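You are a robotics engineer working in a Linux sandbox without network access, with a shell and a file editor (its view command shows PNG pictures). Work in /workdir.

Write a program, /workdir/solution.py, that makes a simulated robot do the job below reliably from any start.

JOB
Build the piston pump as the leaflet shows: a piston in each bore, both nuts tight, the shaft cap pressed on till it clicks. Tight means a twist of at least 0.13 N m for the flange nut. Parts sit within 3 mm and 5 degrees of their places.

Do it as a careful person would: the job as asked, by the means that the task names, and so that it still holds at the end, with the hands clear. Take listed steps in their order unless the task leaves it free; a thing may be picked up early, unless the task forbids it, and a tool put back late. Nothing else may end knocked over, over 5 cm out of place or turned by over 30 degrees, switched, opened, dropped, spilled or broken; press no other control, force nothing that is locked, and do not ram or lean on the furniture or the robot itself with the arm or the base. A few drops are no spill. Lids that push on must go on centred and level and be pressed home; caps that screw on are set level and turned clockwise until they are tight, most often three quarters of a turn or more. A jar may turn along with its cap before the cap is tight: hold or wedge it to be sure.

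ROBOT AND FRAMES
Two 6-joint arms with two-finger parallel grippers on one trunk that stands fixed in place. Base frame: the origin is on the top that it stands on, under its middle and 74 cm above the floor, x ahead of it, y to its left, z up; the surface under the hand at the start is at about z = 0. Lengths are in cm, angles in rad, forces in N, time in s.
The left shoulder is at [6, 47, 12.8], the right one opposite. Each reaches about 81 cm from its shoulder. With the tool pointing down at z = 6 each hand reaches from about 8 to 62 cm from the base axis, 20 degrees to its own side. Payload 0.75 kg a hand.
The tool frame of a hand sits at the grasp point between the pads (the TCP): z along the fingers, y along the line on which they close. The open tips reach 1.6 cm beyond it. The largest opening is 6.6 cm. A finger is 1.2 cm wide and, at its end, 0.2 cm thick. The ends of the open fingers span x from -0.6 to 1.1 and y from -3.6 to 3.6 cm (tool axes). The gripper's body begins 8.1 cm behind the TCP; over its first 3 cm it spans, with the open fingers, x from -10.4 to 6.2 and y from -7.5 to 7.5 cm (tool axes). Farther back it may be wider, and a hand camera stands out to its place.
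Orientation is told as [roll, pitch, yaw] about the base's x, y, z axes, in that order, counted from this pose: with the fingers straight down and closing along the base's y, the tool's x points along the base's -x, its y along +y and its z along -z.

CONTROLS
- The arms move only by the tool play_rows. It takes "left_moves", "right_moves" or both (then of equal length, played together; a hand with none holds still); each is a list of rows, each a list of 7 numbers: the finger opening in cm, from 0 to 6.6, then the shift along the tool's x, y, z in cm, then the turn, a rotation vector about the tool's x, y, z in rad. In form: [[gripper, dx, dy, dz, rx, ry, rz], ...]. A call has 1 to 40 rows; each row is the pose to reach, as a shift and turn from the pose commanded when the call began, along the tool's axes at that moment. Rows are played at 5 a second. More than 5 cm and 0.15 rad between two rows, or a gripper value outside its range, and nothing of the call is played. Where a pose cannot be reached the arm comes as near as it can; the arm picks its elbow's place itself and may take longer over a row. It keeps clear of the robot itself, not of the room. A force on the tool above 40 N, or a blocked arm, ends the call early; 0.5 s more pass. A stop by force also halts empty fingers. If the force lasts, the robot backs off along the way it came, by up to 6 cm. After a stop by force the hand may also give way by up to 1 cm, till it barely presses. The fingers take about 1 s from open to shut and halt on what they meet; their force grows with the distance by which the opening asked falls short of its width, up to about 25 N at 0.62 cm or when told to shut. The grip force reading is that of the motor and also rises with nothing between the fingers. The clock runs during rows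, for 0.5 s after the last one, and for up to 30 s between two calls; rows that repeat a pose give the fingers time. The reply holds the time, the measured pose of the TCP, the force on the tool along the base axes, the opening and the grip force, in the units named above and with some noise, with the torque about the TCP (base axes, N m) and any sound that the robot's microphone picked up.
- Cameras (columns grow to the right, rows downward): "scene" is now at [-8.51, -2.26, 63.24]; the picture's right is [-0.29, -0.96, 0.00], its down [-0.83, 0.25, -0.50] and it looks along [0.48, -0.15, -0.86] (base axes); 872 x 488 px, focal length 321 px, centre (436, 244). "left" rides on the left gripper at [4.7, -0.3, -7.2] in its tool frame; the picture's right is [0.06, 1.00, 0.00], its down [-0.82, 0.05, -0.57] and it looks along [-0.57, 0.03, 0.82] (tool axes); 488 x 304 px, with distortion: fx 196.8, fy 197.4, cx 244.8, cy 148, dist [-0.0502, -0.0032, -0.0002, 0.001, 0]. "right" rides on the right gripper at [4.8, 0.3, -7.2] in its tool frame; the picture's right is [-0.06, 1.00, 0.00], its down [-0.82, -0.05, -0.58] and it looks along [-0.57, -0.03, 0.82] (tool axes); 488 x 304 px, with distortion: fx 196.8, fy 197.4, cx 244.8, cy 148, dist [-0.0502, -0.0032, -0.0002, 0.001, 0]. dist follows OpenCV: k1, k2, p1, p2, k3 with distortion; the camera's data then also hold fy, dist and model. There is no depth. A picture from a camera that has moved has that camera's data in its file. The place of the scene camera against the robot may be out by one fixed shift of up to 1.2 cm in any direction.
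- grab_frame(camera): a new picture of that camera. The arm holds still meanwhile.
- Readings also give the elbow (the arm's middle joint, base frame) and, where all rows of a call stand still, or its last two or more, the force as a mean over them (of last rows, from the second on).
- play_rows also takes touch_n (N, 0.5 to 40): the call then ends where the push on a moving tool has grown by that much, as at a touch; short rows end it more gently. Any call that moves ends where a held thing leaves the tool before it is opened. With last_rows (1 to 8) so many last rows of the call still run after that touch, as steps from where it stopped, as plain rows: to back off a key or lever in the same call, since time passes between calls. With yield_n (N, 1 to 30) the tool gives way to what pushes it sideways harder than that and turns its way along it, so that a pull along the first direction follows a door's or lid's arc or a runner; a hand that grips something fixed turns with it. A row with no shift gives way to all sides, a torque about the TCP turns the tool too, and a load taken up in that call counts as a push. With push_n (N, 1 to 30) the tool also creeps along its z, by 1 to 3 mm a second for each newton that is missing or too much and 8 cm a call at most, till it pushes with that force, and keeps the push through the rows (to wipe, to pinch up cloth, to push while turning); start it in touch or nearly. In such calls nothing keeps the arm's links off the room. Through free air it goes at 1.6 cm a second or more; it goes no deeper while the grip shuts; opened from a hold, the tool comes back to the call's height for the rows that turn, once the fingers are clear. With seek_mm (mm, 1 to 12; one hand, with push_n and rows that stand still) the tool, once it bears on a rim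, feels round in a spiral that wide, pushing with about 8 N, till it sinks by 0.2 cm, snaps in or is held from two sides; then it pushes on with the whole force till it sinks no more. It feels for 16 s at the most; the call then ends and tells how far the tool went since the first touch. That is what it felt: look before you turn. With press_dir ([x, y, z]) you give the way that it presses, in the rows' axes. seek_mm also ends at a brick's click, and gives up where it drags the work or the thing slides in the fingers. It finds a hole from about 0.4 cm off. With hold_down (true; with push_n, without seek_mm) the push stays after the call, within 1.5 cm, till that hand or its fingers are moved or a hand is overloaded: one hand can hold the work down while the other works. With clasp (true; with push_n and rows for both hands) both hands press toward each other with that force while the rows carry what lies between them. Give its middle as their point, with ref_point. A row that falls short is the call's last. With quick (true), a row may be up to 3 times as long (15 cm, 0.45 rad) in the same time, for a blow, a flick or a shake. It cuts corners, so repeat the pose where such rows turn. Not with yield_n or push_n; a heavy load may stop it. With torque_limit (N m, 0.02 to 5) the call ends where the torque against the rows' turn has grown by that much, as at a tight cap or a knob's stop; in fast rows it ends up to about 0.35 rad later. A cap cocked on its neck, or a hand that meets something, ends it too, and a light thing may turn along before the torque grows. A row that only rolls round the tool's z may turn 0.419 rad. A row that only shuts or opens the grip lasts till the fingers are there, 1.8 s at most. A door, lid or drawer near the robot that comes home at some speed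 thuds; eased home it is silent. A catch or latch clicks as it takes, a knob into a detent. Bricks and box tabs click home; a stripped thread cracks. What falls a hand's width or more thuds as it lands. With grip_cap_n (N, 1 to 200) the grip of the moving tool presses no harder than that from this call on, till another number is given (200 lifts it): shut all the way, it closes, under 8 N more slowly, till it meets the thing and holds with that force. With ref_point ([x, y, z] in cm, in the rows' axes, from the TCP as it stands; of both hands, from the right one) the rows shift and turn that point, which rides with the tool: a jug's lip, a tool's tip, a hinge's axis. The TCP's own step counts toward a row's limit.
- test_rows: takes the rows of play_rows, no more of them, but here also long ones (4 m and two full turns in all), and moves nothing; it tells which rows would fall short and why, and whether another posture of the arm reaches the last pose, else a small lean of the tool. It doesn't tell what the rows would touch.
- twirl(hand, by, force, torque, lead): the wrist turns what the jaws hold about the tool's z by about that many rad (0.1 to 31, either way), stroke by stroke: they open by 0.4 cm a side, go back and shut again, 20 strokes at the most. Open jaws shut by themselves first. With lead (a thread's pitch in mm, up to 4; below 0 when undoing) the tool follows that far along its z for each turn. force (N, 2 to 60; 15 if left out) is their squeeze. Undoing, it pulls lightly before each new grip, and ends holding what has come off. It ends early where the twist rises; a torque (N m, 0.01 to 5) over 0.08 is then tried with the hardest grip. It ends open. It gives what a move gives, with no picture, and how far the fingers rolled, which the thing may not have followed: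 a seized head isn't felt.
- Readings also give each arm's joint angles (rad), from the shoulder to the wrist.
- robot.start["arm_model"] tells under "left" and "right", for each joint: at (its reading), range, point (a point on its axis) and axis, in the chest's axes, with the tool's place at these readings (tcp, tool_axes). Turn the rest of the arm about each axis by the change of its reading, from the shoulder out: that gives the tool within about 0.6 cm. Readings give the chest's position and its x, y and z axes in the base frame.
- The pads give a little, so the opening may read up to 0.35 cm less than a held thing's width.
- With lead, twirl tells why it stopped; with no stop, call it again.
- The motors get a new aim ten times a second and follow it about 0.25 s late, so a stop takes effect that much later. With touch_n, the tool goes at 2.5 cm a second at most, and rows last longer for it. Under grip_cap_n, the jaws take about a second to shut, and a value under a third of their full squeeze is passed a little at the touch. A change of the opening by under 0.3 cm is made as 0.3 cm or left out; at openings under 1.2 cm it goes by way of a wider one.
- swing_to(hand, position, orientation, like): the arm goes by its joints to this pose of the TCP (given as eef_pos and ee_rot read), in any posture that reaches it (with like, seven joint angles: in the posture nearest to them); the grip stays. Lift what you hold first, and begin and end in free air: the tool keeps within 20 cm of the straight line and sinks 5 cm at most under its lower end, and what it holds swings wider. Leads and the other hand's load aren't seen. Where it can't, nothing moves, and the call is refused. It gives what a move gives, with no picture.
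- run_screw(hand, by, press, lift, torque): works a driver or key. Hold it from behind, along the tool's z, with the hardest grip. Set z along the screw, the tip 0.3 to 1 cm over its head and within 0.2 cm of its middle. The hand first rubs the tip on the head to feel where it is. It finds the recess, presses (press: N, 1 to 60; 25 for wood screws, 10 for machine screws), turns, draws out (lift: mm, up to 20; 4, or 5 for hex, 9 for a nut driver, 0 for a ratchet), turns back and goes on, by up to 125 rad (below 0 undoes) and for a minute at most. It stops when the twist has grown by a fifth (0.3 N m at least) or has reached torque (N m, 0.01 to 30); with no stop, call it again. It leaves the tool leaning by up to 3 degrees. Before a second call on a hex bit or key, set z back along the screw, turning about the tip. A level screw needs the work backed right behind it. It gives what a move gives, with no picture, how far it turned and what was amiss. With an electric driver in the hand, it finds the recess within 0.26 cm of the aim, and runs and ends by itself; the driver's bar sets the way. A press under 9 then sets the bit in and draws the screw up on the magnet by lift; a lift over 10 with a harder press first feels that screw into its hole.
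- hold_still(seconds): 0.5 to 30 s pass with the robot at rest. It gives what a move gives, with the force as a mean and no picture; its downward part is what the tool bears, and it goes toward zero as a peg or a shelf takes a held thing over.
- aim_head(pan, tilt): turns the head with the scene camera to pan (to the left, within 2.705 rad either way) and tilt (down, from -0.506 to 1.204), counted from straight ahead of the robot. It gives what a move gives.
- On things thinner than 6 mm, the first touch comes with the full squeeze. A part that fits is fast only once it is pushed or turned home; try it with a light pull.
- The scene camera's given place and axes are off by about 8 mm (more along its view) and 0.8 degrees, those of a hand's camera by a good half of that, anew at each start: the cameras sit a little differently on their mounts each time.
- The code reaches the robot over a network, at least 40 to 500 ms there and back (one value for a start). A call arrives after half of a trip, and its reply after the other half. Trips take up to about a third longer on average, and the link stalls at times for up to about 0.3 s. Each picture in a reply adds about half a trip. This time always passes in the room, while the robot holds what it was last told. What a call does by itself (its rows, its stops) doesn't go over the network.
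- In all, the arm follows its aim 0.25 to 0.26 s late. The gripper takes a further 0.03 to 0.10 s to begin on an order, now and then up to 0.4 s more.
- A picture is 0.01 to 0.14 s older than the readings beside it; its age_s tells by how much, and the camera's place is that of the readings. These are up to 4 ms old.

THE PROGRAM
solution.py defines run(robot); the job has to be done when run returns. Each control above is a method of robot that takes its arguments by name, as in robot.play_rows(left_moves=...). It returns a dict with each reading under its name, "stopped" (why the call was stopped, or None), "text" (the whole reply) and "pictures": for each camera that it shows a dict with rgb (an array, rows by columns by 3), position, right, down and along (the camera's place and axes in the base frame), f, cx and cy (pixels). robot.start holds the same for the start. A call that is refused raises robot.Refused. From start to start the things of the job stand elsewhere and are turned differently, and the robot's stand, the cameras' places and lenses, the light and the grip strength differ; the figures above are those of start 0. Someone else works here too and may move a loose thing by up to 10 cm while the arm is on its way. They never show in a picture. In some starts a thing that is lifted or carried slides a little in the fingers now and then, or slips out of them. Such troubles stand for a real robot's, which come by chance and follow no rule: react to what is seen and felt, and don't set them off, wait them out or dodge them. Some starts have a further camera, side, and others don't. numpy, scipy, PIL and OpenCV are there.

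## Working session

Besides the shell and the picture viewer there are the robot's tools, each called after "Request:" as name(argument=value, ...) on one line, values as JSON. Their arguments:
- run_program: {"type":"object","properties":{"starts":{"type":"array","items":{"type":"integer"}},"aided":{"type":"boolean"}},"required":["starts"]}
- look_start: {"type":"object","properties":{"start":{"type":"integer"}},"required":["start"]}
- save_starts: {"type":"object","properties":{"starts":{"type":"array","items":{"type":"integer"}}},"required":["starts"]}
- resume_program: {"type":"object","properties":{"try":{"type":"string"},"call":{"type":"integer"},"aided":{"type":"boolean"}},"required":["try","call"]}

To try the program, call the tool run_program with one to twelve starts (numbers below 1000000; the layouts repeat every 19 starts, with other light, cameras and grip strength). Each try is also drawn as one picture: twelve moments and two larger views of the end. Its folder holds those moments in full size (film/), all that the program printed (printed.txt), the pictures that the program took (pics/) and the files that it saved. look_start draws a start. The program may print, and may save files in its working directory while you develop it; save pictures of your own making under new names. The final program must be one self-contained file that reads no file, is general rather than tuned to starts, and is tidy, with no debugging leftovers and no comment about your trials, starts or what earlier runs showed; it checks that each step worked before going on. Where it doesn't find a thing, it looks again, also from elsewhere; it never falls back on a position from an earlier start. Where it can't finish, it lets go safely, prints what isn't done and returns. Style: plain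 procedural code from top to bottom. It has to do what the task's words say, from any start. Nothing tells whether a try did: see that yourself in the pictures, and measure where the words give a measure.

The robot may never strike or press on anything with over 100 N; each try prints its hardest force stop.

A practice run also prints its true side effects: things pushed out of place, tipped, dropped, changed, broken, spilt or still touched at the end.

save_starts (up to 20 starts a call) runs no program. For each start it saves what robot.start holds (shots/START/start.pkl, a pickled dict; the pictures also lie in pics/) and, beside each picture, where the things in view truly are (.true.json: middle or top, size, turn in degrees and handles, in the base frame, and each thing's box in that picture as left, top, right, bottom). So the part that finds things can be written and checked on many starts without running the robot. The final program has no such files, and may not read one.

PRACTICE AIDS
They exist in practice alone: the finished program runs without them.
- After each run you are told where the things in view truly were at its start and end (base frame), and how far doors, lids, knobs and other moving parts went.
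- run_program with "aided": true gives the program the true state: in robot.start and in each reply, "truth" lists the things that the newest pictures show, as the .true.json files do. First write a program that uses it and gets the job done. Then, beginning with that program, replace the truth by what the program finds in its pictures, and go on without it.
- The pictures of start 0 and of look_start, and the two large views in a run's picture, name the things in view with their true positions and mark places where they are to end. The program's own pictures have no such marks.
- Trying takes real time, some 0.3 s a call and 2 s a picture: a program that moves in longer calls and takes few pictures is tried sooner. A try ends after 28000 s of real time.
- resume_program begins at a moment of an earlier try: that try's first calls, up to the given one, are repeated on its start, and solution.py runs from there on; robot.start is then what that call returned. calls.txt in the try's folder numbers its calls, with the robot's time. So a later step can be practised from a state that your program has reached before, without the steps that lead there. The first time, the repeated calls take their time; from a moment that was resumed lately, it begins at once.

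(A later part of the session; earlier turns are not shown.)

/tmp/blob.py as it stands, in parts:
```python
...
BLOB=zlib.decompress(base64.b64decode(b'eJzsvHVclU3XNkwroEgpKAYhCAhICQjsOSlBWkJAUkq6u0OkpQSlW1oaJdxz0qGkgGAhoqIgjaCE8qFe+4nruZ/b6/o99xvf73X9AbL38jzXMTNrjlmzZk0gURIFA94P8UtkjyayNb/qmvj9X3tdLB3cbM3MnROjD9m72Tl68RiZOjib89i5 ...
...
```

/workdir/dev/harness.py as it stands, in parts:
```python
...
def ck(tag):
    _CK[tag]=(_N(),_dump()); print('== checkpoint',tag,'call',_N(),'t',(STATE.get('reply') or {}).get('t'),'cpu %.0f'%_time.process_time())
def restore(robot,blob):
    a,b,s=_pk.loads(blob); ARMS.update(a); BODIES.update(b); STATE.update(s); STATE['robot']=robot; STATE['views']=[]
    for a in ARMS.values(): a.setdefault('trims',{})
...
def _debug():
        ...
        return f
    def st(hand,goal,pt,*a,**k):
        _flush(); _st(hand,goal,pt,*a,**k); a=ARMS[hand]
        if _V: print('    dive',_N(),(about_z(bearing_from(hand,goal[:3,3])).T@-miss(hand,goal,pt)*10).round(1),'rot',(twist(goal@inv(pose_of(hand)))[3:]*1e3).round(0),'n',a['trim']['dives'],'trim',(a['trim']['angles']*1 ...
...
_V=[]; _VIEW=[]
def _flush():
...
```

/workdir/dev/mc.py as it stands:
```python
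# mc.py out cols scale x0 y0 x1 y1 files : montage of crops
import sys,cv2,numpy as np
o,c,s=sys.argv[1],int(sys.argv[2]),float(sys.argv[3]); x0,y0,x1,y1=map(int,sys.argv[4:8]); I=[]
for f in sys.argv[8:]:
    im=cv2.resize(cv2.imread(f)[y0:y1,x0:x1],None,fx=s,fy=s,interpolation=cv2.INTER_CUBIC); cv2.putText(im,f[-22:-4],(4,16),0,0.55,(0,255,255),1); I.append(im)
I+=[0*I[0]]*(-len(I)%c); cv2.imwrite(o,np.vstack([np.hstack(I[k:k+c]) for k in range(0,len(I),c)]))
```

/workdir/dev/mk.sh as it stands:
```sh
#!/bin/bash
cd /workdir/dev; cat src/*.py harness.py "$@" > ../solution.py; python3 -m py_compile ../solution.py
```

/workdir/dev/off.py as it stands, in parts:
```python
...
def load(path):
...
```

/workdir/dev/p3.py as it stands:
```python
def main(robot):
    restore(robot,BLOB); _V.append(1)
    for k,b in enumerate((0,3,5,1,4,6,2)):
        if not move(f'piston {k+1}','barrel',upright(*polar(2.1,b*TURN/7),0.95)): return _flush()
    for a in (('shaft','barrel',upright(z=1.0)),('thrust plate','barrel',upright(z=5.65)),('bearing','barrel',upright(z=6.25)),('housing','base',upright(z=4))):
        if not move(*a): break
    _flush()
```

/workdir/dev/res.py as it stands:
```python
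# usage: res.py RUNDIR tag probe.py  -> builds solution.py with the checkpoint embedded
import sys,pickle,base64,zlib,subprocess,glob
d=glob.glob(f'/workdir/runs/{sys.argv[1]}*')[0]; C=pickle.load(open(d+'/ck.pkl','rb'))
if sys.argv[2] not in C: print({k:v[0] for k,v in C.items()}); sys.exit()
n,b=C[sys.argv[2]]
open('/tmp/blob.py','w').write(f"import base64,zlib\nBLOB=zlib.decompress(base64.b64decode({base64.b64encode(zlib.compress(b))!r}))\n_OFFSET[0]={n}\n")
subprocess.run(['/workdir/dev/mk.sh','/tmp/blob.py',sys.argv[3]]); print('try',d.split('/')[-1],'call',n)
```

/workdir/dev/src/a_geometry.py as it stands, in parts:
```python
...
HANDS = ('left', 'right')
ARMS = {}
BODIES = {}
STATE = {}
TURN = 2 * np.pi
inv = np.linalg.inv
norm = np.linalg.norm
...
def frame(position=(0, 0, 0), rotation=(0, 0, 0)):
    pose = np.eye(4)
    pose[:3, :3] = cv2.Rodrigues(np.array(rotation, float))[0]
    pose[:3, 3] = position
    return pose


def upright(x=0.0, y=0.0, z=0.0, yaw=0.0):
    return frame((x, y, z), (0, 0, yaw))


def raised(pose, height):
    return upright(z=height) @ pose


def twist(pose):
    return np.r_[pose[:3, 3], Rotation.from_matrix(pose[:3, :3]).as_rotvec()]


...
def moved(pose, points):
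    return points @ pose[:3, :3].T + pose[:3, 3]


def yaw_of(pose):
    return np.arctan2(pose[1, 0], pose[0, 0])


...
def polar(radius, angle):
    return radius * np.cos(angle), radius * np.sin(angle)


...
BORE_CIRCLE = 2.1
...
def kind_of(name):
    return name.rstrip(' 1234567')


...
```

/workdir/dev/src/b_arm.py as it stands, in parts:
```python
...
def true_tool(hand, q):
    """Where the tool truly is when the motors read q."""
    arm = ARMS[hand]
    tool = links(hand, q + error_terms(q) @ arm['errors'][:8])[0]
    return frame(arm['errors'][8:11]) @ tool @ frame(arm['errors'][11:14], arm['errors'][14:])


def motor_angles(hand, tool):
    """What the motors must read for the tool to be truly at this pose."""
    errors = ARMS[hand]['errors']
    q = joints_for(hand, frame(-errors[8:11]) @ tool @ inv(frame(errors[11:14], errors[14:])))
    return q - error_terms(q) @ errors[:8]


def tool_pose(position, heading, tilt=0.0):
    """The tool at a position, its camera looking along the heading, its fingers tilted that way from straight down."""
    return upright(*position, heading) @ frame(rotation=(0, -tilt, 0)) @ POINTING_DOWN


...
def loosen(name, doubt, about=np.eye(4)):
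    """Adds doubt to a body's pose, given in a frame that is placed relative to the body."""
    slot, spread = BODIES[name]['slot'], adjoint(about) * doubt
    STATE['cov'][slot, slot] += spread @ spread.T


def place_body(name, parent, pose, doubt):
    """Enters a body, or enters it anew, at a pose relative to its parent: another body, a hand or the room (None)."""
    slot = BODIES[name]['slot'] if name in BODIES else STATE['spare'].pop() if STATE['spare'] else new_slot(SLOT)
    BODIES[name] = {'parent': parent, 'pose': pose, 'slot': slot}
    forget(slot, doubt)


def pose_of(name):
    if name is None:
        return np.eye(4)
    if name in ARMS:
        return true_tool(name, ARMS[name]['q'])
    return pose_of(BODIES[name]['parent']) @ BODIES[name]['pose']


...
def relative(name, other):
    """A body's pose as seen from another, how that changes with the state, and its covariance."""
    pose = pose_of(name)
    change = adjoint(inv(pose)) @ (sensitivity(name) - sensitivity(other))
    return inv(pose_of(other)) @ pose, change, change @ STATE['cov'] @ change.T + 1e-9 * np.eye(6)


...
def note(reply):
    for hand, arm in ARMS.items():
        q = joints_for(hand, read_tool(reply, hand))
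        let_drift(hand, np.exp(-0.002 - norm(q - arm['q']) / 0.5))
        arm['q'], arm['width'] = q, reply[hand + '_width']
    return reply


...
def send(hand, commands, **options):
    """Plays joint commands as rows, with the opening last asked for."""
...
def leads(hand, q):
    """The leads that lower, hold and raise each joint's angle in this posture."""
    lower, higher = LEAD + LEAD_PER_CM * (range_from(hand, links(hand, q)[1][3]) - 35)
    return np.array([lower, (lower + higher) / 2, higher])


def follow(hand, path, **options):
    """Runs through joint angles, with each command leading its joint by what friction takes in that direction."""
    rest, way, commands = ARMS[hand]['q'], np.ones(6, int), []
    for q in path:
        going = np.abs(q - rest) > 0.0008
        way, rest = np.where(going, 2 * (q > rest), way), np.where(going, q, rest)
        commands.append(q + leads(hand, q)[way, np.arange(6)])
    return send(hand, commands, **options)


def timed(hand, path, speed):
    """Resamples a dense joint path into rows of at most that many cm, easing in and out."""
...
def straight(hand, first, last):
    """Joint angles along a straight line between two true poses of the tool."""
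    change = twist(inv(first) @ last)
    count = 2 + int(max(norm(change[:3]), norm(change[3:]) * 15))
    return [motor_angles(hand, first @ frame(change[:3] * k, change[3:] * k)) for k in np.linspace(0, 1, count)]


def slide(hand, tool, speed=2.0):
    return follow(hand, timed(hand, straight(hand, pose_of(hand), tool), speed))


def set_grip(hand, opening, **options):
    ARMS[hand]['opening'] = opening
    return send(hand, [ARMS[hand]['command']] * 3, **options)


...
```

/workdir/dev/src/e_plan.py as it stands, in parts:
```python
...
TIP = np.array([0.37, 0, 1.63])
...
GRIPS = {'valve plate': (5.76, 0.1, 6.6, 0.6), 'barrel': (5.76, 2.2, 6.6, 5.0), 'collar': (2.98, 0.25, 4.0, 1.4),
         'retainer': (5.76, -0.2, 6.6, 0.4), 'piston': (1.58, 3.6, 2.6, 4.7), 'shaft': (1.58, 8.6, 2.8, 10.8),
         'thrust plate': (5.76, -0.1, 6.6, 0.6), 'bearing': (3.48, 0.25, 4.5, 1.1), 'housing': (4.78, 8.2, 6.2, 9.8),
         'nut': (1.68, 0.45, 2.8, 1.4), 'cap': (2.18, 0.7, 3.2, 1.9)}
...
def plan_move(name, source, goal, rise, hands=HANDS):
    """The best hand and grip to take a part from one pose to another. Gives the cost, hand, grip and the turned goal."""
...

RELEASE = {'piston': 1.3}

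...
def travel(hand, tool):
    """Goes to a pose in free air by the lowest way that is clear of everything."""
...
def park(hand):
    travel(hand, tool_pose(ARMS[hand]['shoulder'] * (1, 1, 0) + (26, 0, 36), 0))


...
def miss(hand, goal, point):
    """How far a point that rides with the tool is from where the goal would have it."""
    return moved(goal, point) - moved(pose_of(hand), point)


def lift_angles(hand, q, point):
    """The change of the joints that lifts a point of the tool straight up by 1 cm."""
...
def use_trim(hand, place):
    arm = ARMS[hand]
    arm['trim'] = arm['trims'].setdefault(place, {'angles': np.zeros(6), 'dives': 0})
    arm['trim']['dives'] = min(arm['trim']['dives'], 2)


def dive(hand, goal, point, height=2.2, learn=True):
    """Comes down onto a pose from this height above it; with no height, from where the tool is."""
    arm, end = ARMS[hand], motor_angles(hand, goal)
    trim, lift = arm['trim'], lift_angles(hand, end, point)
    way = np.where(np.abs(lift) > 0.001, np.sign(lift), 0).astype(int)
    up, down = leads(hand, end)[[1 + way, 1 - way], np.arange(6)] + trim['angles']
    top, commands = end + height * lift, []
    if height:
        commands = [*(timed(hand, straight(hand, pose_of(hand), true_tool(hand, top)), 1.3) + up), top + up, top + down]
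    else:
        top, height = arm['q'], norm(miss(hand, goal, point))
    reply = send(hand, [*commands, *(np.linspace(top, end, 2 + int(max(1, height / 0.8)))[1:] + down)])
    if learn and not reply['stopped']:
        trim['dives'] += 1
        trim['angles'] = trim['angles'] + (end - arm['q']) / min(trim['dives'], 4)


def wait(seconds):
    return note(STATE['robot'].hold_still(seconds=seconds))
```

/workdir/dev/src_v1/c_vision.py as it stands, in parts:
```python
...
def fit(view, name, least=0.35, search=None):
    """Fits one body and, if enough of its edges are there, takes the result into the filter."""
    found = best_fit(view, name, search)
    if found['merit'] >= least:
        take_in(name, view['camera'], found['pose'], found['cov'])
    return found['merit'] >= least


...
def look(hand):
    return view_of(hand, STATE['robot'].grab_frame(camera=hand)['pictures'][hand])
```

```bash
cd /workdir/dev; cp -r src src_v2; python3 - <<'E'
s=open('src/e_plan.py').read()
s=s.replace("RELEASE = {'piston': 1.3}","RELEASE = {'piston': 4.4}")
a=s.index("def dive(")
s=s[:a]+'''def dive(hand, goal, point, height=2.2, learn=True):
    """Comes down onto a pose from this height above it."""
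    arm, end = ARMS[hand], motor_angles(hand, goal)
    trim, lift = arm['trim'], lift_angles(hand, end, point)
    way = np.where(np.abs(lift) > 0.001, np.sign(lift), 0).astype(int)
    up, down = leads(hand, end)[[1 + way, 1 - way], np.arange(6)] + trim['angles']
    top = end + height * lift
    rising = timed(hand, straight(hand, pose_of(hand), true_tool(hand, top)), 1.3)
    falling = np.linspace(top, end, 2 + int(max(1, height / 0.8)))
    reply = send(hand, [*(rising + up), top + up, *(falling + down)])
    if learn and not reply['stopped']:
        trim['dives'] += 1
        trim['angles'] = trim['angles'] + (end - arm['q']) / min(trim['dives'], 4)


def line_up(hand, goal, point, tolerance, height=2.2):
    """Dives onto a pose again and again until a point of the tool is where it should be."""
    for attempt in range(7):
        dive(hand, goal, point, height)
        if norm(miss(hand, goal, point) * (1, 1, 0.5)) < tolerance * (1 + attempt / 5):
            return True
    return False


def lower(hand, goal, speed=0.6):
    """Goes on straight down to a pose."""
    return follow(hand, timed(hand, straight(hand, pose_of(hand), goal), speed), ARMS[hand]['trim']['angles'])


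def wait(seconds):
    return note(STATE['robot'].hold_still(seconds=seconds))


'''
open('src/e_plan.py','w').write(s)
s=open('src/b_arm.py').read()
s=s.replace("def follow(hand, path, **options):","def follow(hand, path, trim=0.0, **options):").replace("commands.append(q + leads(hand, q)[way, np.arange(6)])","commands.append(q + leads(hand, q)[way, np.arange(6)] + trim)")
open('src/b_arm.py','w').write(s)
E
cat > src/g_work.py <<'E'
# ---------------------------------------------------------------- taking and putting

IN_GRIP = np.array([0.05, 0.03, 0.06, 0.012, 0.03, 0.015])
IN_PLACE = np.array([0.05, 0.05, 0.03, 0.008, 0.008, 0.03])
# For each kind of part: the heights over its seat at which it meets a rim, and how closely it has to be in line there.
GATES = {'valve plate': ((1.6,), 0.1), 'barrel': ((1.0,), 0.06), 'collar': ((1.0,), 0.06), 'retainer': ((0.5,), 0.05),
         'piston': ((4.3,), 0.06), 'shaft': ((4.0,), 0.06), 'thrust plate': ((6.15,), 0.08), 'bearing': ((5.55,), 0.07),
         'housing': ((6.85,), 0.07), 'nut': ((1.8,), 0.05), 'cap': ((1.5,), 0.05)}
ENTRY = {'housing': 12.4}


def levelled(pose):
    return upright(*pose[:3, 3], yaw_of(pose))


def refit(view, names):
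    return {name: fit(view, name) for name in names if name in BODIES}


def assembled():
    return [name for name in BODIES if BODIES[name]['parent'] in ('base', 'barrel') and name != 'leaflet']


def stack():
    return ['base'] + [name for name in ('retainer', 'barrel', 'shaft', 'housing') if name in assembled()]


def loosen_grip(name, share):
    pads = inv(BODIES[name]['pose']) @ frame(TIP - (0, 0, 0.5))
    loosen(name, IN_GRIP * share, pads)


def take(name, hand, grip):
    arm = ARMS[hand]
    width, height, arm['opening'], top = GRIPS[kind_of(name)]
    rack, clear = BODIES[name]['parent'], top - height
    travel(hand, raised(levelled(pose_of(name)) @ grip, clear + 3.2))
    refit(look(hand), [rack, name])
    use_trim(hand, rack or name)
    dive(hand, raised(levelled(pose_of(name)) @ grip, clear + 1.0), TIP)
    refit(look(hand), [hand + ' fingers', rack, name])
    line_up(hand, raised(levelled(pose_of(name)) @ grip, 0.08), TIP, 0.11, max(2.2, clear + 1))
    set_grip(hand, 0)
    held = inv(pose_of(hand)) @ pose_of(name)
    place_body(name, hand, frame((0, -moved(held, np.array([0, 0, height]))[1], 0)) @ held, np.zeros(6))
    loosen_grip(name, 1)
    arm['held'] = name
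    slide(hand, raised(pose_of(hand), 4.0), 1.0)
    refit(look(hand), [name])


def aim(name, carrier, seat, height):
    """The tool's pose that holds a part this high over its seat, in line with what guides it there."""
    pose = raised(levelled(pose_of(carrier)) @ seat, height)
    if kind_of(name) in ('thrust plate', 'bearing', 'cap'):
        shaft = pose_of('shaft')
        pose[:2, 3] = (shaft[:3, 3] + shaft[:3, 2] * min(10.8, pose[2, 3] - shaft[2, 3]))[:2]
    if kind_of(name) == 'piston':
        holes = moved(pose_of('retainer'), np.array([(*polar(BORE_CIRCLE, k * TURN / 7), 0.4) for k in range(7)]))
        pose[:2, 3] += 0.7 * (holes[norm(holes - pose[:3, 3], axis=1).argmin()] - pose[:3, 3])[:2]
    return pose @ inv(BODIES[name]['pose'])


def height_over(name, carrier, seat):
    return (inv(seat) @ relative(name, carrier)[0])[2, 3]


def check_hold(name, share=0.25):
    loosen_grip(name, share)
    refit(look(BODIES[name]['parent']), [name] * (share > 0) + stack())


def loosen_stack():
    for other in ('retainer', 'barrel', 'shaft'):
        if other in assembled():
            loosen(other, IN_PLACE * (0.5, 0.5, 0, 0.5, 0.5, 2 if other == 'retainer' else 0.5))


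def report(name, carrier, seat, wanted):
    print('   wanted %.2f at' % wanted, twist(inv(seat) @ relative(name, carrier)[0]), STATE['reply'][BODIES[name]['parent'] + '_force'])


def enter_gate(name, carrier, seat):
    """Lines a part up over the first rim on its way and dives through it."""
    hand, foot = BODIES[name]['parent'], BODIES[name]['pose'][:3, 3]
    (level,), tolerance = GATES[kind_of(name)]
    if kind_of(name) == 'piston':
        return line_up(hand, raised(aim(name, carrier, seat, level), 0.05), foot, tolerance)
    for attempt in range(7):
        offset = frame((*polar(0.09 * np.sqrt(attempt), 2.4 * attempt), 0))
        line_up(hand, offset @ aim(name, carrier, seat, level + 0.3), foot, tolerance)
        wanted = max(level - 0.6, 0.05)
        dive(hand, offset @ aim(name, carrier, seat, wanted), foot, 2.2, False)
        report(name, carrier, seat, wanted)
        if height_over(name, carrier, seat) < wanted + 0.25:
            return True
        print('   STUCK')
        dive(hand, aim(name, carrier, seat, level + 0.8), foot, 1.0, False)
        loosen_stack()
        check_hold(name, 1)
    return False


def put(name, carrier, seat):
    hand, kind = BODIES[name]['parent'], kind_of(name)
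    arm, foot, level = ARMS[hand], BODIES[name]['pose'][:3, 3], GATES[kind][0][0]
    entry = ENTRY.get(kind, level)
    travel(hand, aim(name, carrier, seat, entry + 3.0))
    check_hold(name)
    use_trim(hand, kind)
    dive(hand, aim(name, carrier, seat, entry + 0.9), foot)
    check_hold(name, 0 if kind == 'piston' else 0.25)
    if entry > level:
        lower(hand, aim(name, carrier, seat, level + 1.0))
        check_hold(name)
    if not enter_gate(name, carrier, seat):
        return False
    if kind in ('nut', 'cap'):
        return True
    wanted = RELEASE.get(kind, 0.05)
    while height_over(name, carrier, seat) > wanted + 0.25:
        step = max(wanted, height_over(name, carrier, seat) - 1.6)
        lower(hand, aim(name, carrier, seat, step))
        report(name, carrier, seat, step)
        if height_over(name, carrier, seat) > step + 0.5:
            print('   JAMMED')
            return False
    set_grip(hand, GRIPS[kind][2])
    arm['held'] = None
    place_body(name, carrier, seat, IN_PLACE * ((0.5, 0.5, 1, 2.5, 2.5, 1) if kind == 'shaft' else 1))
    slide(hand, raised(pose_of(hand), max(3, entry + 1) if kind != 'piston' else 1.5), 1.0)
    loosen_stack()
    seen = refit(look(hand), ['base', name] + [other for other in stack()[1:] if other != name])
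    print('   rests at', twist(inv(seat) @ BODIES[name]['pose']), seen)
    return seen[name]


def move(name, carrier, seat):
    entry = ENTRY.get(kind_of(name), GATES[kind_of(name)][0][0])
    cost, hand, grip, goal = plan_move(name, levelled(pose_of(name)), levelled(pose_of(carrier)) @ seat, entry + 2.6 - RELEASE.get(kind_of(name), 0))
    print('MOVE', name, hand, 'cost %.2f tilt %.2f' % (cost, np.arccos(-grip[2, 2])))
    other = HANDS[hand == 'left']
    if STATE.get('busy') == other:
        park(other)
    STATE['busy'] = hand
    take(name, hand, grip)
    ck(name + ' taken')
    done = put(name, carrier, inv(levelled(pose_of(carrier))) @ goal)
    ck(name)
    return done
E
sed -i 's/def st(hand,goal,pt,\*a,\*\*k):/def st(hand,goal,pt,*a,**k):/' harness.py
sed -i 's/upright(\*polar(2.1,b\*TURN\/7),0.95)/upright(*polar(2.1,b*TURN\/7),1.1)/' p3.py; python3 res.py 008 retainer p3.py
```

```text
try 008_start0 call 166
```

Request:
resume_program(try="008_start0", call=166)

```text
start 0: the program ran to its end; ended at 352 s after 66 calls; force stops 0; side effects: none; picture: runs/034_start0/film.png
truly, at the start (base frame, cm): valve plate middle [43.1, 32.2, 2.7], turned -99.0 degrees; cylinder barrel middle [9.4, -13.6, 2.5], turned -91.0 degrees; guide collar middle [19.4, -20.8, 1.9], turned -91.0 degrees; retainer plate middle [41.8, 23.8, 2.6], turned -99.0 degrees; piston middle [5.6, 26.7, 3.6], turned -106.0 degrees; piston middle [4.5, 22.9, 3.6], turned -106.0 degrees; piston middle [3.4, 19.0, 3.6], turned -106.0 degrees; piston middle [2.3, 15.2, 3.6], turned -106.0 degrees; piston middle [8.9, 23.7, 3.6], turned -106.0 degrees; piston middle [7.8, 19.9, 3.6], turned -106.0 degrees; piston middle [6.7, 16.0, 3.6], turned -106.0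 degrees; drive shaft middle [19.2, -31.8, 6.6], turned -91.0 degrees; thrust plate middle [40.5, 15.4, 2.7], turned -99.0 degrees; shaft bearing middle [19.1, -26.3, 1.8], turned -91.0 degrees; pump housing middle [31.3, -31.8, 4.9], turned -99.0 degrees; flange nut middle [14.6, -20.7, 1.9], turned -91.0 degrees
truly, at the end (base frame, cm): valve plate middle [23.5, 0.0, 4.3], turned -88.0 degrees; cylinder barrel middle [23.5, 0.0, 7.1], turned -89.0 degrees; guide collar middle [23.4, 0.0, 9.3], turned -88.0 degrees; retainer plate middle [23.4, 0.0, 9.8], turned -138.0 degrees; piston middle [25.0, 0.6, 12.0], turned -79.0 degrees; piston middle [21.3, 0.4, 12.1], turned -84.0 degrees; piston middle [23.5, -2.1, 12.0], turned -92.0 degrees; piston middle [23.9, 2.2, 11.9], turned -104.0 degrees; piston middle [8.9, 23.7, 3.6], turned -106.0 degrees; piston middle [7.8, 19.9, 3.6], turned -106.0 degrees; piston middle [6.7, 16.0, 3.6], turned -106.0 degrees; drive shaft middle [19.2, -31.8, 6.6], turned -91.0 degrees; thrust plate middle [40.5, 15.4, 2.7], turned -99.0 degrees; shaft bearing middle [19.1, -26.3, 1.8], turned -91.0 degrees; pump housing middle [31.3, -31.8, 4.9], turned -99.0 degrees; flange nut middle [14.6, -20.7, 1.9], turned -91.0 degrees
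34/0.10 [ 0.003  0.005  0.01   0.015 -0.009 -0.004]
   rests at [ 0.021  0.038  0.003 -0.003  0.001  0.   ] {'base': np.True_, 'piston 3': np.True_, 'retainer': np.True_, 'barrel': np.False_}
== checkpoint piston 3 call 216 t 324.1 cpu 3
MOVE piston 4 left cost 0.05 tilt 0.00
  travel 217 miss [ 0.04   0.062 -0.184] lead [-2  4  1  1 -3 -2] [-0.1, -0.7, 2.9]
  look 218
    fit piston rack  0.65/0.75 [-0.019 -0.073  0.097 -0.003  0.002 -0.   ]
    fit piston 4     0.58/0.70 [-0.014  0.014 -0.032 -0.003  0.003  0.   ]
    dive 219 [ 0.4 -0.4  0.7] rot [5. 4. 2.] n 3 trim [ 1. -1.  4. -1. -1.  0.]
  look 220
    fit left fingers 0.90/1.00 [-0.001 -0.     0.     0.    -0.     0.   ]
    fit piston rack  0.65/0.72 [-0.003 -0.019  0.019 -0.002  0.001  0.001]
    fit piston 4     0.58/0.73 [ 0.018  0.    -0.026 -0.     0.001  0.   ]
    dive 221 [-0.1  0.2 -0. ] rot [-2. -1.  4.] n 4 trim [ 0. -1.  4. -1. -1. -1.]
  grip 222 0 -> width 1.43 force 24.6 dq [ 0  1  2  1 -5  0] [-1.0, -1.5, 10.5]
  look 224
    fit piston 4     0.53/0.96 [ 0.053  0.057 -0.089  0.008  0.002  0.   ]
== checkpoint piston 4 taken call 224 t 337.8 cpu 4
  travel 225 miss [-0.071 -0.248 -0.095] lead [ -2   1 -26   0   9  -3] [-3.3, 8.7, -3.7]
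  look 226
    fit piston 4     0.43/0.94 [ 0.04   0.045 -0.043  0.008 -0.007  0.   ]
    fit base         0.72/0.44 [-0.011  0.015 -0.033  0.    -0.001 -0.001]
    fit retainer     0.72/0.50 [ 0.056  0.038  0.019 -0.     0.003  0.002]
    fit barrel       0.45/0.22 [-0.01  -0.013  0.004  0.001  0.005 -0.004]
    dive 227 [-0.6  0.1  0.2] rot [-1.  2.  1.] n 3 trim [-0.  4. -3. -0.  5.  0.]
  look 228
    fit base         0.70/0.45 [-0.021 -0.007 -0.017 -0.001 -0.    -0.   ]
    fit retainer     0.74/0.39 [ 0.021 -0.     0.012  0.002 -0.001  0.   ]
    fit barrel       0.56/0.21 [ 0.01   0.002  0.007  0.002 -0.001 -0.001]
    dive 229 [-0.1  0.   0.7] rot [-2.  1. -1.] n 4 trim [-0.  4. -2. -1.  4.  0.]
  grip 230 2.6 -> width 2.63 force 0.1 dq [ 0  1  2 -4 -1  2] [1.0, -2.2, 2.9]
  look 232
    fit base         0.71/0.52 [ 0.009  0.023  0.009  0.    -0.002 -0.001]
    fit piston 4     0.30/0.52 [-0.015 -0.093 -0.005  0.005 -0.004  0.019]
    fit retainer     0.54/0.48 [ 0.     0.01   0.005  0.002 -0.002 -0.005]
    fit barrel       0.56/0.21 [ 0.036  0.011  0.006  0.007 -0.006 -0.005]
   rests at [ 0.  0.  0.  0.  0. -0.] {'base': np.True_, 'piston 4': np.False_, 'retainer': np.True_, 'barrel': np.True_}
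== checkpoint piston 4 call 232 t 350.9 cpu 4
```

```bash
cd /workdir/runs/034_start0; grep -vE "fit (base|barrel|piston rack|left fingers)" printed.txt | cut -c1-140 | head -90; ls o*.jpg | tr '\n' ' '
```

```text
MOVE piston 1 left cost 0.19 tilt 0.00
  travel 167 miss [-0.037  0.14  -0.079] lead [-10 -23   5   1  -4  -5] [0.0, -5.0, 0.7]
  look 168
    fit piston 1     0.71/0.70 [-0.005 -0.002 -0.029  0.001  0.004  0.001]
    dive 169 [1.3 0.3 0.3] rot [ 4. -1. -3.] n 1 trim [-2. -1.  1.  1.  3.  1.]
  look 170
    fit piston 1     0.58/0.72 [ 0.018  0.015 -0.036  0.002 -0.     0.   ]
    dive 171 [-0.  -0.4  0.2] rot [-5.  0.  3.] n 2 trim [-1. -3.  3.  1.  0.  0.]
  grip 172 0 -> width 1.43 force 25.3 dq [ 0  0  4  0 -4  0] [-0.1, 0.0, 9.4]
  look 174
    fit piston 1     0.59/0.94 [ 0.07   0.084 -0.036  0.018 -0.012  0.   ]
== checkpoint piston 1 taken call 174 t 252.0 cpu 1
  travel 175 miss [ 0.024 -0.119 -0.082] lead [  3  -4 -19  -2   4   3] [-4.8, 9.8, -4.4]
  look 176
    fit piston 1     0.67/0.92 [ 0.036  0.002  0.001 -0.    -0.005  0.   ]
    fit retainer     0.87/0.91 [-0.02  -0.019  0.02   0.003 -0.004  0.001]
    dive 177 [0.4 0.6 0.1] rot [6. 3. 1.] n 1 trim [-1.  6. -9. -1. 10. -2.]
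  look 178
    fit retainer     0.88/0.81 [ 0.015  0.006  0.034  0.    -0.001  0.   ]
    dive 179 [ 0.6 -0.5  1.1] rot [ 3. -2.  1.] n 2 trim [-1.  5. -7.  1.  9. -3.]
    dive 180 [ 0.6 -0.3  0.8] rot [-2. -1.  3.] n 3 trim [-1.  4. -3.  1.  6. -3.]
    dive 181 [-0.1 -0.4  0.5] rot [-1.  2. -2.] n 4 trim [-0.  4. -3.  0.  6. -2.]
  grip 182 2.6 -> width 2.63 force 0.1 dq [ 1  2  4  0 -6  0] [1.1, -3.0, 3.1]
  look 184
    fit piston 1     0.46/0.53 [ 0.021 -0.029 -0.011  0.003  0.    -0.002]
    fit retainer     0.81/0.83 [-0.016  0.005  0.004  0.003 -0.006 -0.005]
   rests at [ 0.026 -0.018 -0.006  0.002  0.002  0.   ] {'base': np.True_, 'piston 1': np.True_, 'retainer': np.True_, 'barrel': np.True_}
== checkpoint piston 1 call 184 t 270.2 cpu 1
MOVE piston 2 left cost 0.01 tilt 0.00
  travel 185 miss [-0.047  0.079 -0.001] lead [ -4 -27   5   0  -5  -1] [0.2, -6.6, 1.1]
  look 186
    fit piston 2     0.69/0.70 [-0.009 -0.012 -0.025  0.001  0.004  0.001]
    dive 187 [0.  0.1 0.5] rot [-3.  4.  3.] n 3 trim [-0. -3.  5. -0. -1.  1.]
  look 188
    fit piston 2     0.65/0.73 [ 0.022  0.01  -0.033 -0.     0.    -0.   ]
    dive 189 [-0.4 -0.1  0. ] rot [ 1. -2.  3.] n 4 trim [-0. -3.  4. -0. -1.  0.]
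  grip 190 0 -> width 1.43 force 24.8 dq [ 0  2  1  0 -3  0] [0.5, 0.0, 10.6]
  look 192
    fit piston 2     0.61/0.94 [ 0.105  0.07  -0.07   0.015 -0.011  0.   ]
== checkpoint piston 2 taken call 192 t 283.8 cpu 2
  travel 193 miss [ 0.049 -0.105 -0.057] lead [  3  -4 -19  -2   6   1] [-3.8, 9.3, -5.1]
  look 194
    fit piston 2     0.59/0.93 [-0.002  0.016 -0.044  0.002  0.008 -0.   ]
    fit retainer     0.59/0.61 [ 0.128 -0.022 -0.033  0.009  0.008  0.008]
    dive 195 [0.3 0.  0.9] rot [ 0.  4. -5.] n 3 trim [-0.  4. -2. -0.  6. -1.]
  look 196
    fit retainer     0.73/0.51 [ 0.029 -0.011 -0.003  0.007  0.002  0.009]
    dive 197 [ 0.2 -0.5  0.4] rot [ 1.  0. -3.] n 4 trim [ 0.  4. -2. -0.  6.  0.]
  grip 198 2.6 -> width 2.63 force 0.2 dq [0 4 2 0 2 0] [-1.1, 3.4, -0.6]
  look 200
    fit piston 2     0.38/0.52 [ 0.116 -0.155 -0.019  0.018  0.006  0.027]
    fit retainer     0.70/0.65 [-0.024  0.01   0.    -0.    -0.001  0.012]
   rests at [ 0.053 -0.133 -0.006  0.016  0.005  0.   ] {'base': np.True_, 'piston 2': np.True_, 'retainer': np.True_, 'barrel': np.True_}
== checkpoint piston 2 call 200 t 296.7 cpu 2
MOVE piston 3 left cost 0.31 tilt 0.15
  travel 201 miss [ 0.036  0.089 -0.133] lead [-1  2  5 -3 -7 -3] [-0.2, -0.8, 2.9]
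  look 202
    fit piston 3     0.75/0.74 [ 0.032 -0.006 -0.036 -0.    -0.001 -0.   ]
    dive 203 [-0.2  0.2  0.3] rot [-1. -1.  3.] n 3 trim [-1. -2.  4.  1. -2. -2.]
  look 204
    fit piston 3     0.63/0.74 [ 0.023  0.008 -0.034  0.002 -0.002  0.   ]
    dive 205 [-0.1  0.   0.7] rot [ 2. -1. -1.] n 4 trim [-1. -2.  4.  1. -2. -2.]
  grip 206 0 -> width 1.43 force 24.8 dq [ 1  1  2  0 -3  2] [-0.5, 0.4, 9.1]
  look 208
    fit piston 3     0.66/0.93 [ 0.158  0.034 -0.025  0.006 -0.027 -0.   ]
== checkpoint piston 3 taken call 208 t 310.8 cpu 3
  travel 209 miss [ 0.083 -0.094  0.034] lead [ -2  -2 -26   2  12  -2] [-3.3, 8.8, -4.3]
  look 210
    fit piston 3     0.60/0.93 [-0.019 -0.021 -0.043 -0.006  0.011  0.   ]
    fit retainer     0.73/0.78 [ 0.019 -0.019  0.014  0.     0.     0.007]
    dive 211 [-0.1  0.5 -0.6] rot [-4. -2. -3.] n 3 trim [-1.  3. -0.  0.  4.  0.]
  look 212
    fit retainer     0.66/0.74 [-0.011 -0.021  0.01   0.002 -0.001  0.003]
    dive 213 [-0.2  0.2 -0.5] rot [ 1.  0. -0.] n 4 trim [-1.  3. -1.  0.  5.  0.]
  grip 214 2.6 -> width 2.63 force 0.1 dq [ 0  1  1 -2  0  0] [0.7, -1.6, 1.9]
  look 216
    fit piston 3     0.37/0.48 [ 0.019  0.076  0.004 -0.003 -0.     0.014]
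    fit retainer     0.67/0.70 [-0.004 -0.031  0.026  0.003 -0.002  0.001]
   rests at [ 0.021  0.038  0.003 -0.003  0.001  0.   ] {'base': np.True_, 'piston 3': np.True_, 'retainer': np.True_, 'barrel': np.False_}
== checkpoint piston 3 call 216 t 324.1 cpu 3
MOVE piston 4 left cost 0.05 tilt 0.00
  travel 217 miss [ 0.04   0.062 -0.184] lead [-2  4  1  1 -3 -2] [-0.1, -0.7, 2.9]
  look 218
    fit piston 4     0.58/0.70 [-0.014  0.014 -0.032 -0.003  0.003  0.   ]
    dive 219 [ 0.4 -0.4  0.7] rot [5. 4. 2.] n 3 trim [ 1. -1.  4. -1. -1.  0.]
  look 220
    fit piston 4     0.58/0.73 [ 0.018  0.    -0.026 -0.     0.001  0.   ]
    dive 221 [-0.1  0.2 -0. ] rot [-2. -1.  4.] n 4 trim [ 0. -1.  4. -1. -1. -1.]
  grip 222 0 -> width 1.43 force 24.6 dq [ 0  1  2  1 -5  0] [-1.0, -1.5, 10.5]
  look 224
o168.jpg o170.jpg o174.jpg o176.jpg o178.jpg o184.jpg o186.jpg o188.jpg o192.jpg o194.jpg o196.jpg o200.jpg o202.jpg o204.jpg o208.jpg o210.jpg o212.jpg o216.jpg o218.jpg o220.jpg o224.jpg o226.jpg o228.jpg o232.jpg 
```

```bash
cd /workdir/runs/034_start0; python3 ../../dev/mc.py /tmp/a.png 4 1.3 380 150 720 480 o178.jpg o184.jpg o196.jpg o200.jpg o212.jpg o216.jpg o228.jpg o232.jpg
```

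```text
(no output)
```

View /tmp/a.png

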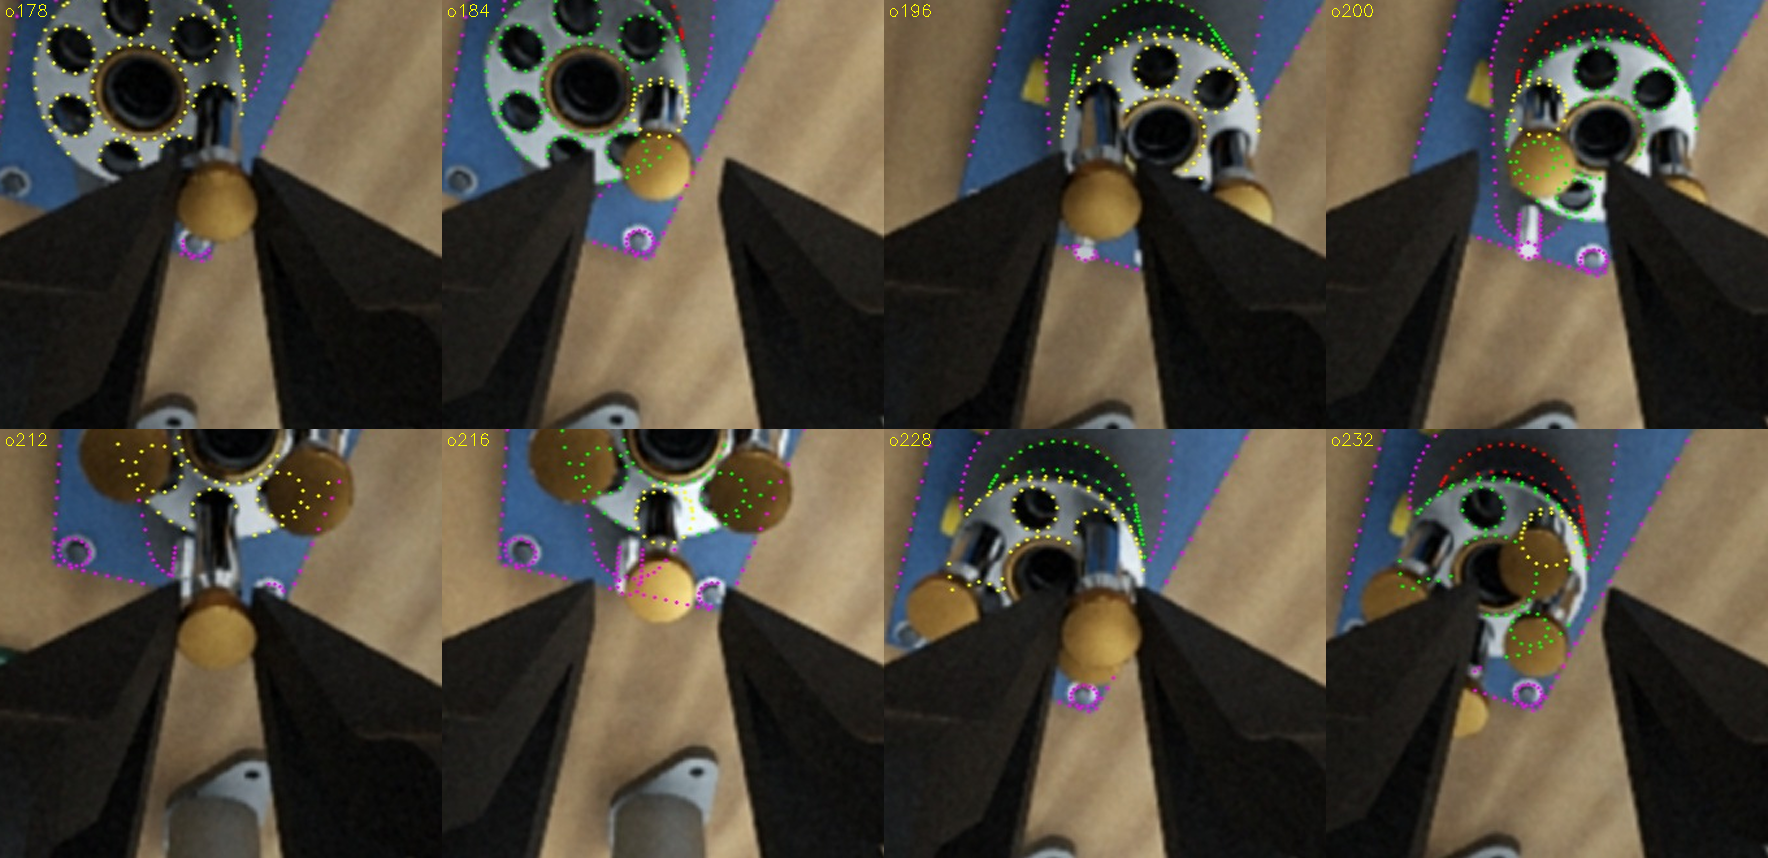

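```bash
cd /workdir; ls pics | head; ls runs | head -12; ls dev | tr '\n' ' '; grep -l -i leaflet dev/*.py | tr '\n' ' '; for r in runs/00[1-5]*; do echo $r $(ls $r/pics 2>/dev/null | wc -l) $(ls $r | tr '\n' ' ' | cut -c1-150); done
```

```text
a.png
b.png
m0.png
m1.png
m2.png
m3.png
002_start18
003_start0
004_start0
005_start0
005_start5
006_start0
007_start0
007_start18
007_start4
007_start6
007_start9
008_start0
V0.pkl V1.pkl V2.pkl V3.pkl crop.py f1.py f2.py harness.py kin.py lib.py mc.py mk.sh mont.py o1.py o2.py o3.py o4.py o5.py o6.py o7.py off.py p.json p1.py p10.py p11.py p12.py p13.py p14.py p15.py p16.py p17.py p2.py p3.py p4.py p5.py p6.py p7.py p8.py p9.py r1.py r2.py r3.py r4.py r5.py r6.py r7.py replay.py res.py src src_v1 src_v2 t1.py t10.py t11.py t2.py t20.py t3.py t4.py t5.py t6.py x1.py x2.py x3.py x4.py xlib.py dev/t1.py dev/t2.py dev/t4.py dev/t5.py dev/t6.py dev/x2.py runs/002_start18 8 pics
runs/003_start0 38 calls.txt film film.png log.pkl pics printed.txt solution.py
runs/004_start0 118 calls.txt film film.png log.pkl pics printed.txt solution.py
runs/005_start0 6 calls.txt film film.png log.pkl pics printed.txt solution.py
runs/005_start5 8 calls.txt film film.png log.pkl pics printed.txt solution.py
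```

```bash
cd /workdir/dev; cat > p18.py <<'E'
def main(robot):
    restore(robot,BLOB); _V.append(1)
    h='left'; B=pose_of('base'); Lf=pose_of('leaflet')
    for k in range(1,5): BODIES[f'piston {k}']['pose']=raised(BODIES[f'piston {k}']['pose'],4.2)
    slide(h,raised(pose_of(h),5)); set_grip(h,6.6)
    c=B[:3,3]
    for head,tilt,back,z in ((-1.2,0.6,5.5,11.5),(-0.9,0.75,5.5,11),(-1.5,0.75,5.5,10.5)):
        travel(h,tool_pose((*(c[:2]-polar(back,head)),z),head,tilt)); refit(look(h),['base','barrel','retainer'])
    park(h)
    robot.aim_head(pan=0.0,tilt=0.6); robot.grab_frame(camera='scene')
    for h,xs in (('left',(-13,-3)),('right',(12,))):
        set_grip(h,6.6)
        for x in xs:
            for up in (19,9):
                p=moved(Lf,np.array([x,up*15.3/26.4,up])); n=-Lf[:3,1]; head=np.arctan2(-n[1],-n[0])
                travel(h,tool_pose(p+n*12+(0,0,5),head,0.45)); look(h)
        park(h)
    _flush()
E
python3 res.py 034 'piston 4' p18.py
```

```text
try 034_start0 call 232
```

Request:
resume_program(try="034_start0", call=232)

```text
start 0: the program ran to its end; ended at 409 s after 27 calls; force stops 0; side effects: none; picture: runs/035_start0/film.png
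truly, at the start (base frame, cm): valve plate middle [43.1, 32.2, 2.7], turned -99.0 degrees; cylinder barrel middle [9.4, -13.6, 2.5], turned -91.0 degrees; guide collar middle [19.4, -20.8, 1.9], turned -91.0 degrees; retainer plate middle [41.8, 23.8, 2.6], turned -99.0 degrees; piston middle [5.6, 26.7, 3.6], turned -106.0 degrees; piston middle [4.5, 22.9, 3.6], turned -106.0 degrees; piston middle [3.4, 19.0, 3.6], turned -106.0 degrees; piston middle [2.3, 15.2, 3.6], turned -106.0 degrees; piston middle [8.9, 23.7, 3.6], turned -106.0 degrees; piston middle [7.8, 19.9, 3.6], turned -106.0 degrees; piston middle [6.7, 16.0, 3.6], turned -106.0 degrees; drive shaft middle [19.2, -31.8, 6.6], turned -91.0 degrees; thrust plate middle [40.5, 15.4, 2.7], turned -99.0 degrees; shaft bearing middle [19.1, -26.3, 1.8], turned -91.0 degrees; pump housing middle [31.3, -31.8, 4.9], turned -99.0 degrees; flange nut middle [14.6, -20.7, 1.9], turned -91.0 degrees
truly, at the end (base frame, cm): valve plate middle [23.5, 0.0, 4.3], turned -88.0 degrees; cylinder barrel middle [23.5, 0.0, 7.1], turned -89.0 degrees; guide collar middle [23.5, 0.0, 9.3], turned -89.0 degrees; retainer plate middle [23.4, 0.0, 9.8], turned -138.0 degrees; piston middle [24.5, 0.3, 11.7], turned -76.0 degrees; piston middle [21.3, 0.4, 12.1], turned -84.0 degrees; piston middle [23.6, -2.0, 12.0], turned -91.0 degrees; drive shaft middle [19.2, -31.8, 6.6], turned -91.0 degrees; thrust plate middle [40.5, 15.4, 2.7], turned -99.0 degrees; shaft bearing middle [19.1, -26.3, 1.8], turned -91.0 degrees; pump housing middle [31.3, -31.8, 4.9], turned -99.0 degrees; flange nut middle [14.6, -20.7, 1.9], turned -91.0 degrees; flange nut middle [14.5, -25.7, 1.9], turned -91.0 degrees; shaft cap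 middle [14.2, -30.6, 2.2], turned -91.0 degrees; shaft holder middle [17.1, -26.2, 2.0], turned -91.0 degrees; plate holder middle [41.8, 23.8, 1.4], turned -99.0 degrees
  grip 234 6.6 -> width 6.6 force 0.0 dq [  0   5 -11  -2   4   0] [0.6, -2.4, 2.3]
  travel 235 miss [-0.354 -0.364  1.749] lead [  0 -33 -32 -29  22  20] [-1.5, 4.8, 0.2]
  look 236
    fit base         0.76/0.45 [-0.062  0.119 -0.008 -0.002  0.003  0.002]
    fit barrel       0.61/0.56 [-0.009 -0.022 -0.021 -0.004 -0.    -0.032]
    fit retainer     0.47/0.53 [-0.022 -0.009  0.043 -0.028  0.001 -0.002]
  travel 237 miss [-0.072 -0.288  1.041] lead [ -2 -47 -15 -41  17  45] [0.7, -3.7, 0.8]
  look 238
    fit base         0.69/0.64 [-0.005 -0.056 -0.008 -0.004  0.     0.   ]
    fit barrel       0.60/0.68 [-0.008 -0.005 -0.006 -0.001  0.001 -0.001]
    fit retainer     0.54/0.54 [-0.014 -0.008  0.029 -0.001  0.001  0.003]
  travel 239 miss [-0.116 -0.282  1.708] lead [  4 -33 -17  43  25 -60] [0.9, -1.1, 2.1]
  look 240
    fit base         0.70/0.50 [-0.083  0.111 -0.085  0.002  0.004  0.005]
    fit barrel       0.51/0.66 [-0.012  0.001  0.005 -0.001 -0.001 -0.003]
    fit retainer     0.49/0.51 [-0.003  0.003 -0.    -0.001  0.     0.001]
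  travel 241 miss [0.175 0.26  0.674] lead [ 38 -10 -51 -25  30  22] [0.5, -0.2, -4.7]
  grip 244 6.6 -> width 6.6 force 0.1 dq [ 1 -2 -3  1  1  0] [2.1, 0.2, -1.2]
  travel 245 miss [0.136 0.072 1.301] lead [  7 -11 -52 -20  18  10] [-6.4, 7.2, -1.9]
  look 246
  travel 247 miss [ 0.061 -0.159  1.42 ] lead [  5 -59 -19 -30  10  21] [6.1, -6.4, 0.1]
  look 248
  travel 249 miss [0.114 0.232 1.503] lead [  6  -9 -63 -23  26  14] [-7.5, 9.6, -4.8]
  look 250
  travel 251 miss [ 0.016 -0.086  1.804] lead [  3 -67 -24 -24  17  16] [5.6, -8.6, 0.5]
  look 252
  travel 253 miss [-0.019  0.366  0.564] lead [ 41 -11 -32 -34  33  26] [5.4, -0.7, 4.2]
  grip 254 6.6 -> width 6.57 force 0.0 dq [ 0  0 -1  0  0  0] [-2.1, 0.3, -1.8]
  travel 255 miss [ 0.166  0.034 -0.076] lead [  3   4 -34  -6   4   5] [-8.0, -8.5, -4.8]
  look 256
  travel 257 miss [ 0.03  -0.019  0.016] lead [  3 -42  -1  -2  -3   3] [6.3, 7.6, 0.5]
  look 258
  travel 259 miss [0.04  0.095 0.052] lead [  3 -23  -3   0   7   6] [4.2, 0.7, 3.5]
```

```bash
cd /workdir/runs/035_start0; ls o*.jpg | tr '\n' ' '; python3 ../../dev/mc.py /tmp/a.png 3 1.6 340 130 740 560 $(ls o*.jpg | head -3)
```

```text
o236.jpg o238.jpg o240.jpg o246.jpg o248.jpg o250.jpg o252.jpg o256.jpg o258.jpg 
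```

View /tmp/a.png

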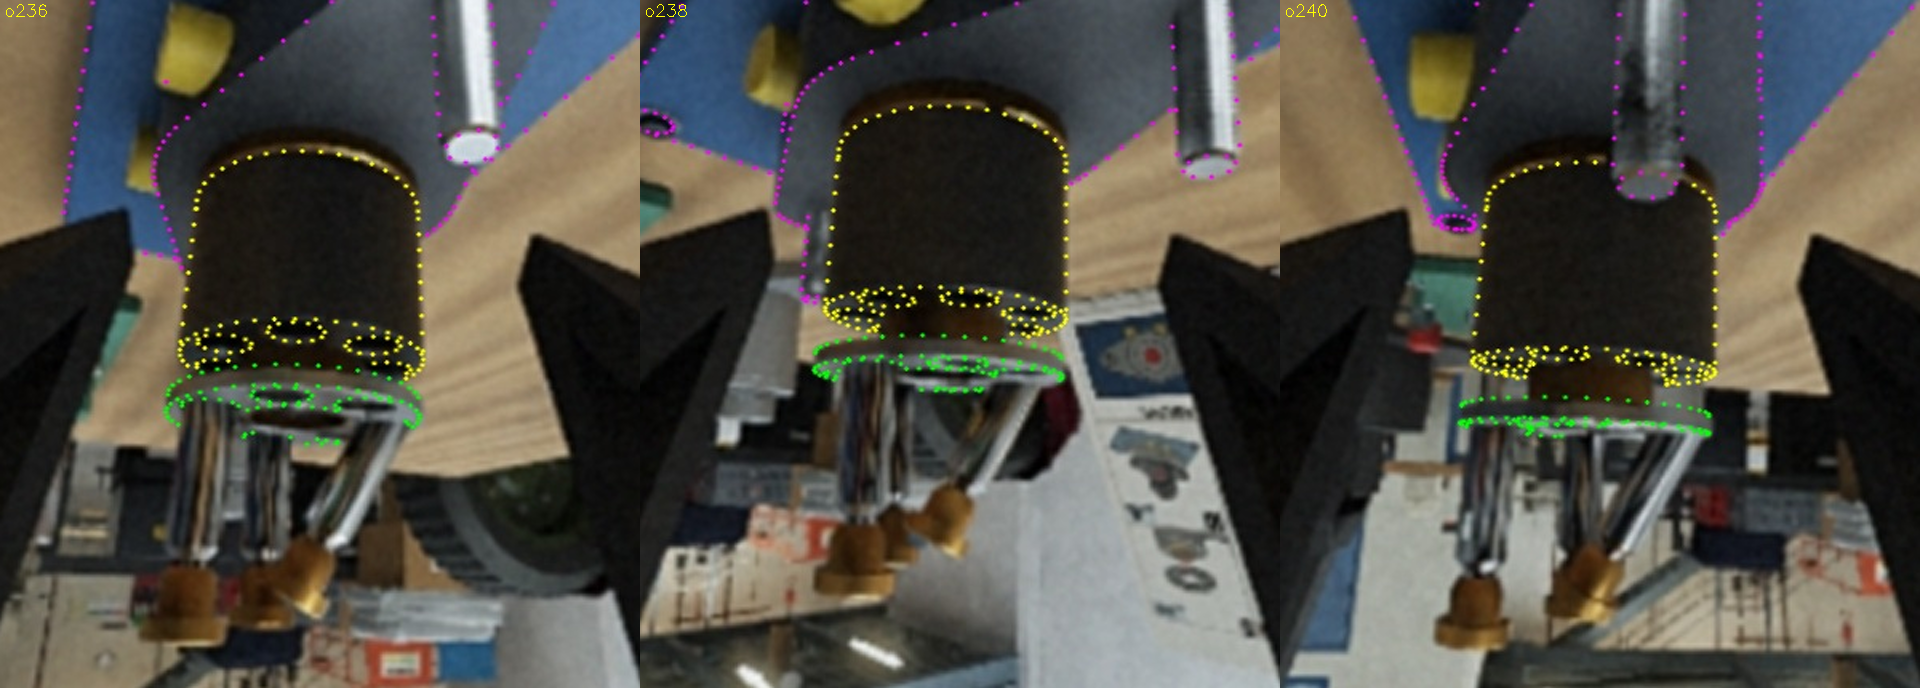

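```bash
cd /workdir/runs/035_start0; python3 - <<'E'
import cv2,numpy as np,pickle
L=pickle.load(open('log.pkl','rb'))
for n,kw,r in L:
    if n=='grab_frame' and kw['camera']=='scene': cv2.imwrite('/tmp/b.png',cv2.resize(np.asarray(r['pictures']['scene']['rgb'])[...,::-1],None,fx=2,fy=2,interpolation=cv2.INTER_CUBIC))
ims=[cv2.imread(f'o{n}.jpg')[::-1,::-1] for n in (246,248,250,252,256,258)]
cv2.imwrite('/tmp/a.png',cv2.resize(np.vstack([np.hstack(ims[k:k+2]) for k in (0,2,4)]),None,fx=.85,fy=.85,interpolation=cv2.INTER_AREA))
E
```

```text
(no output)
```

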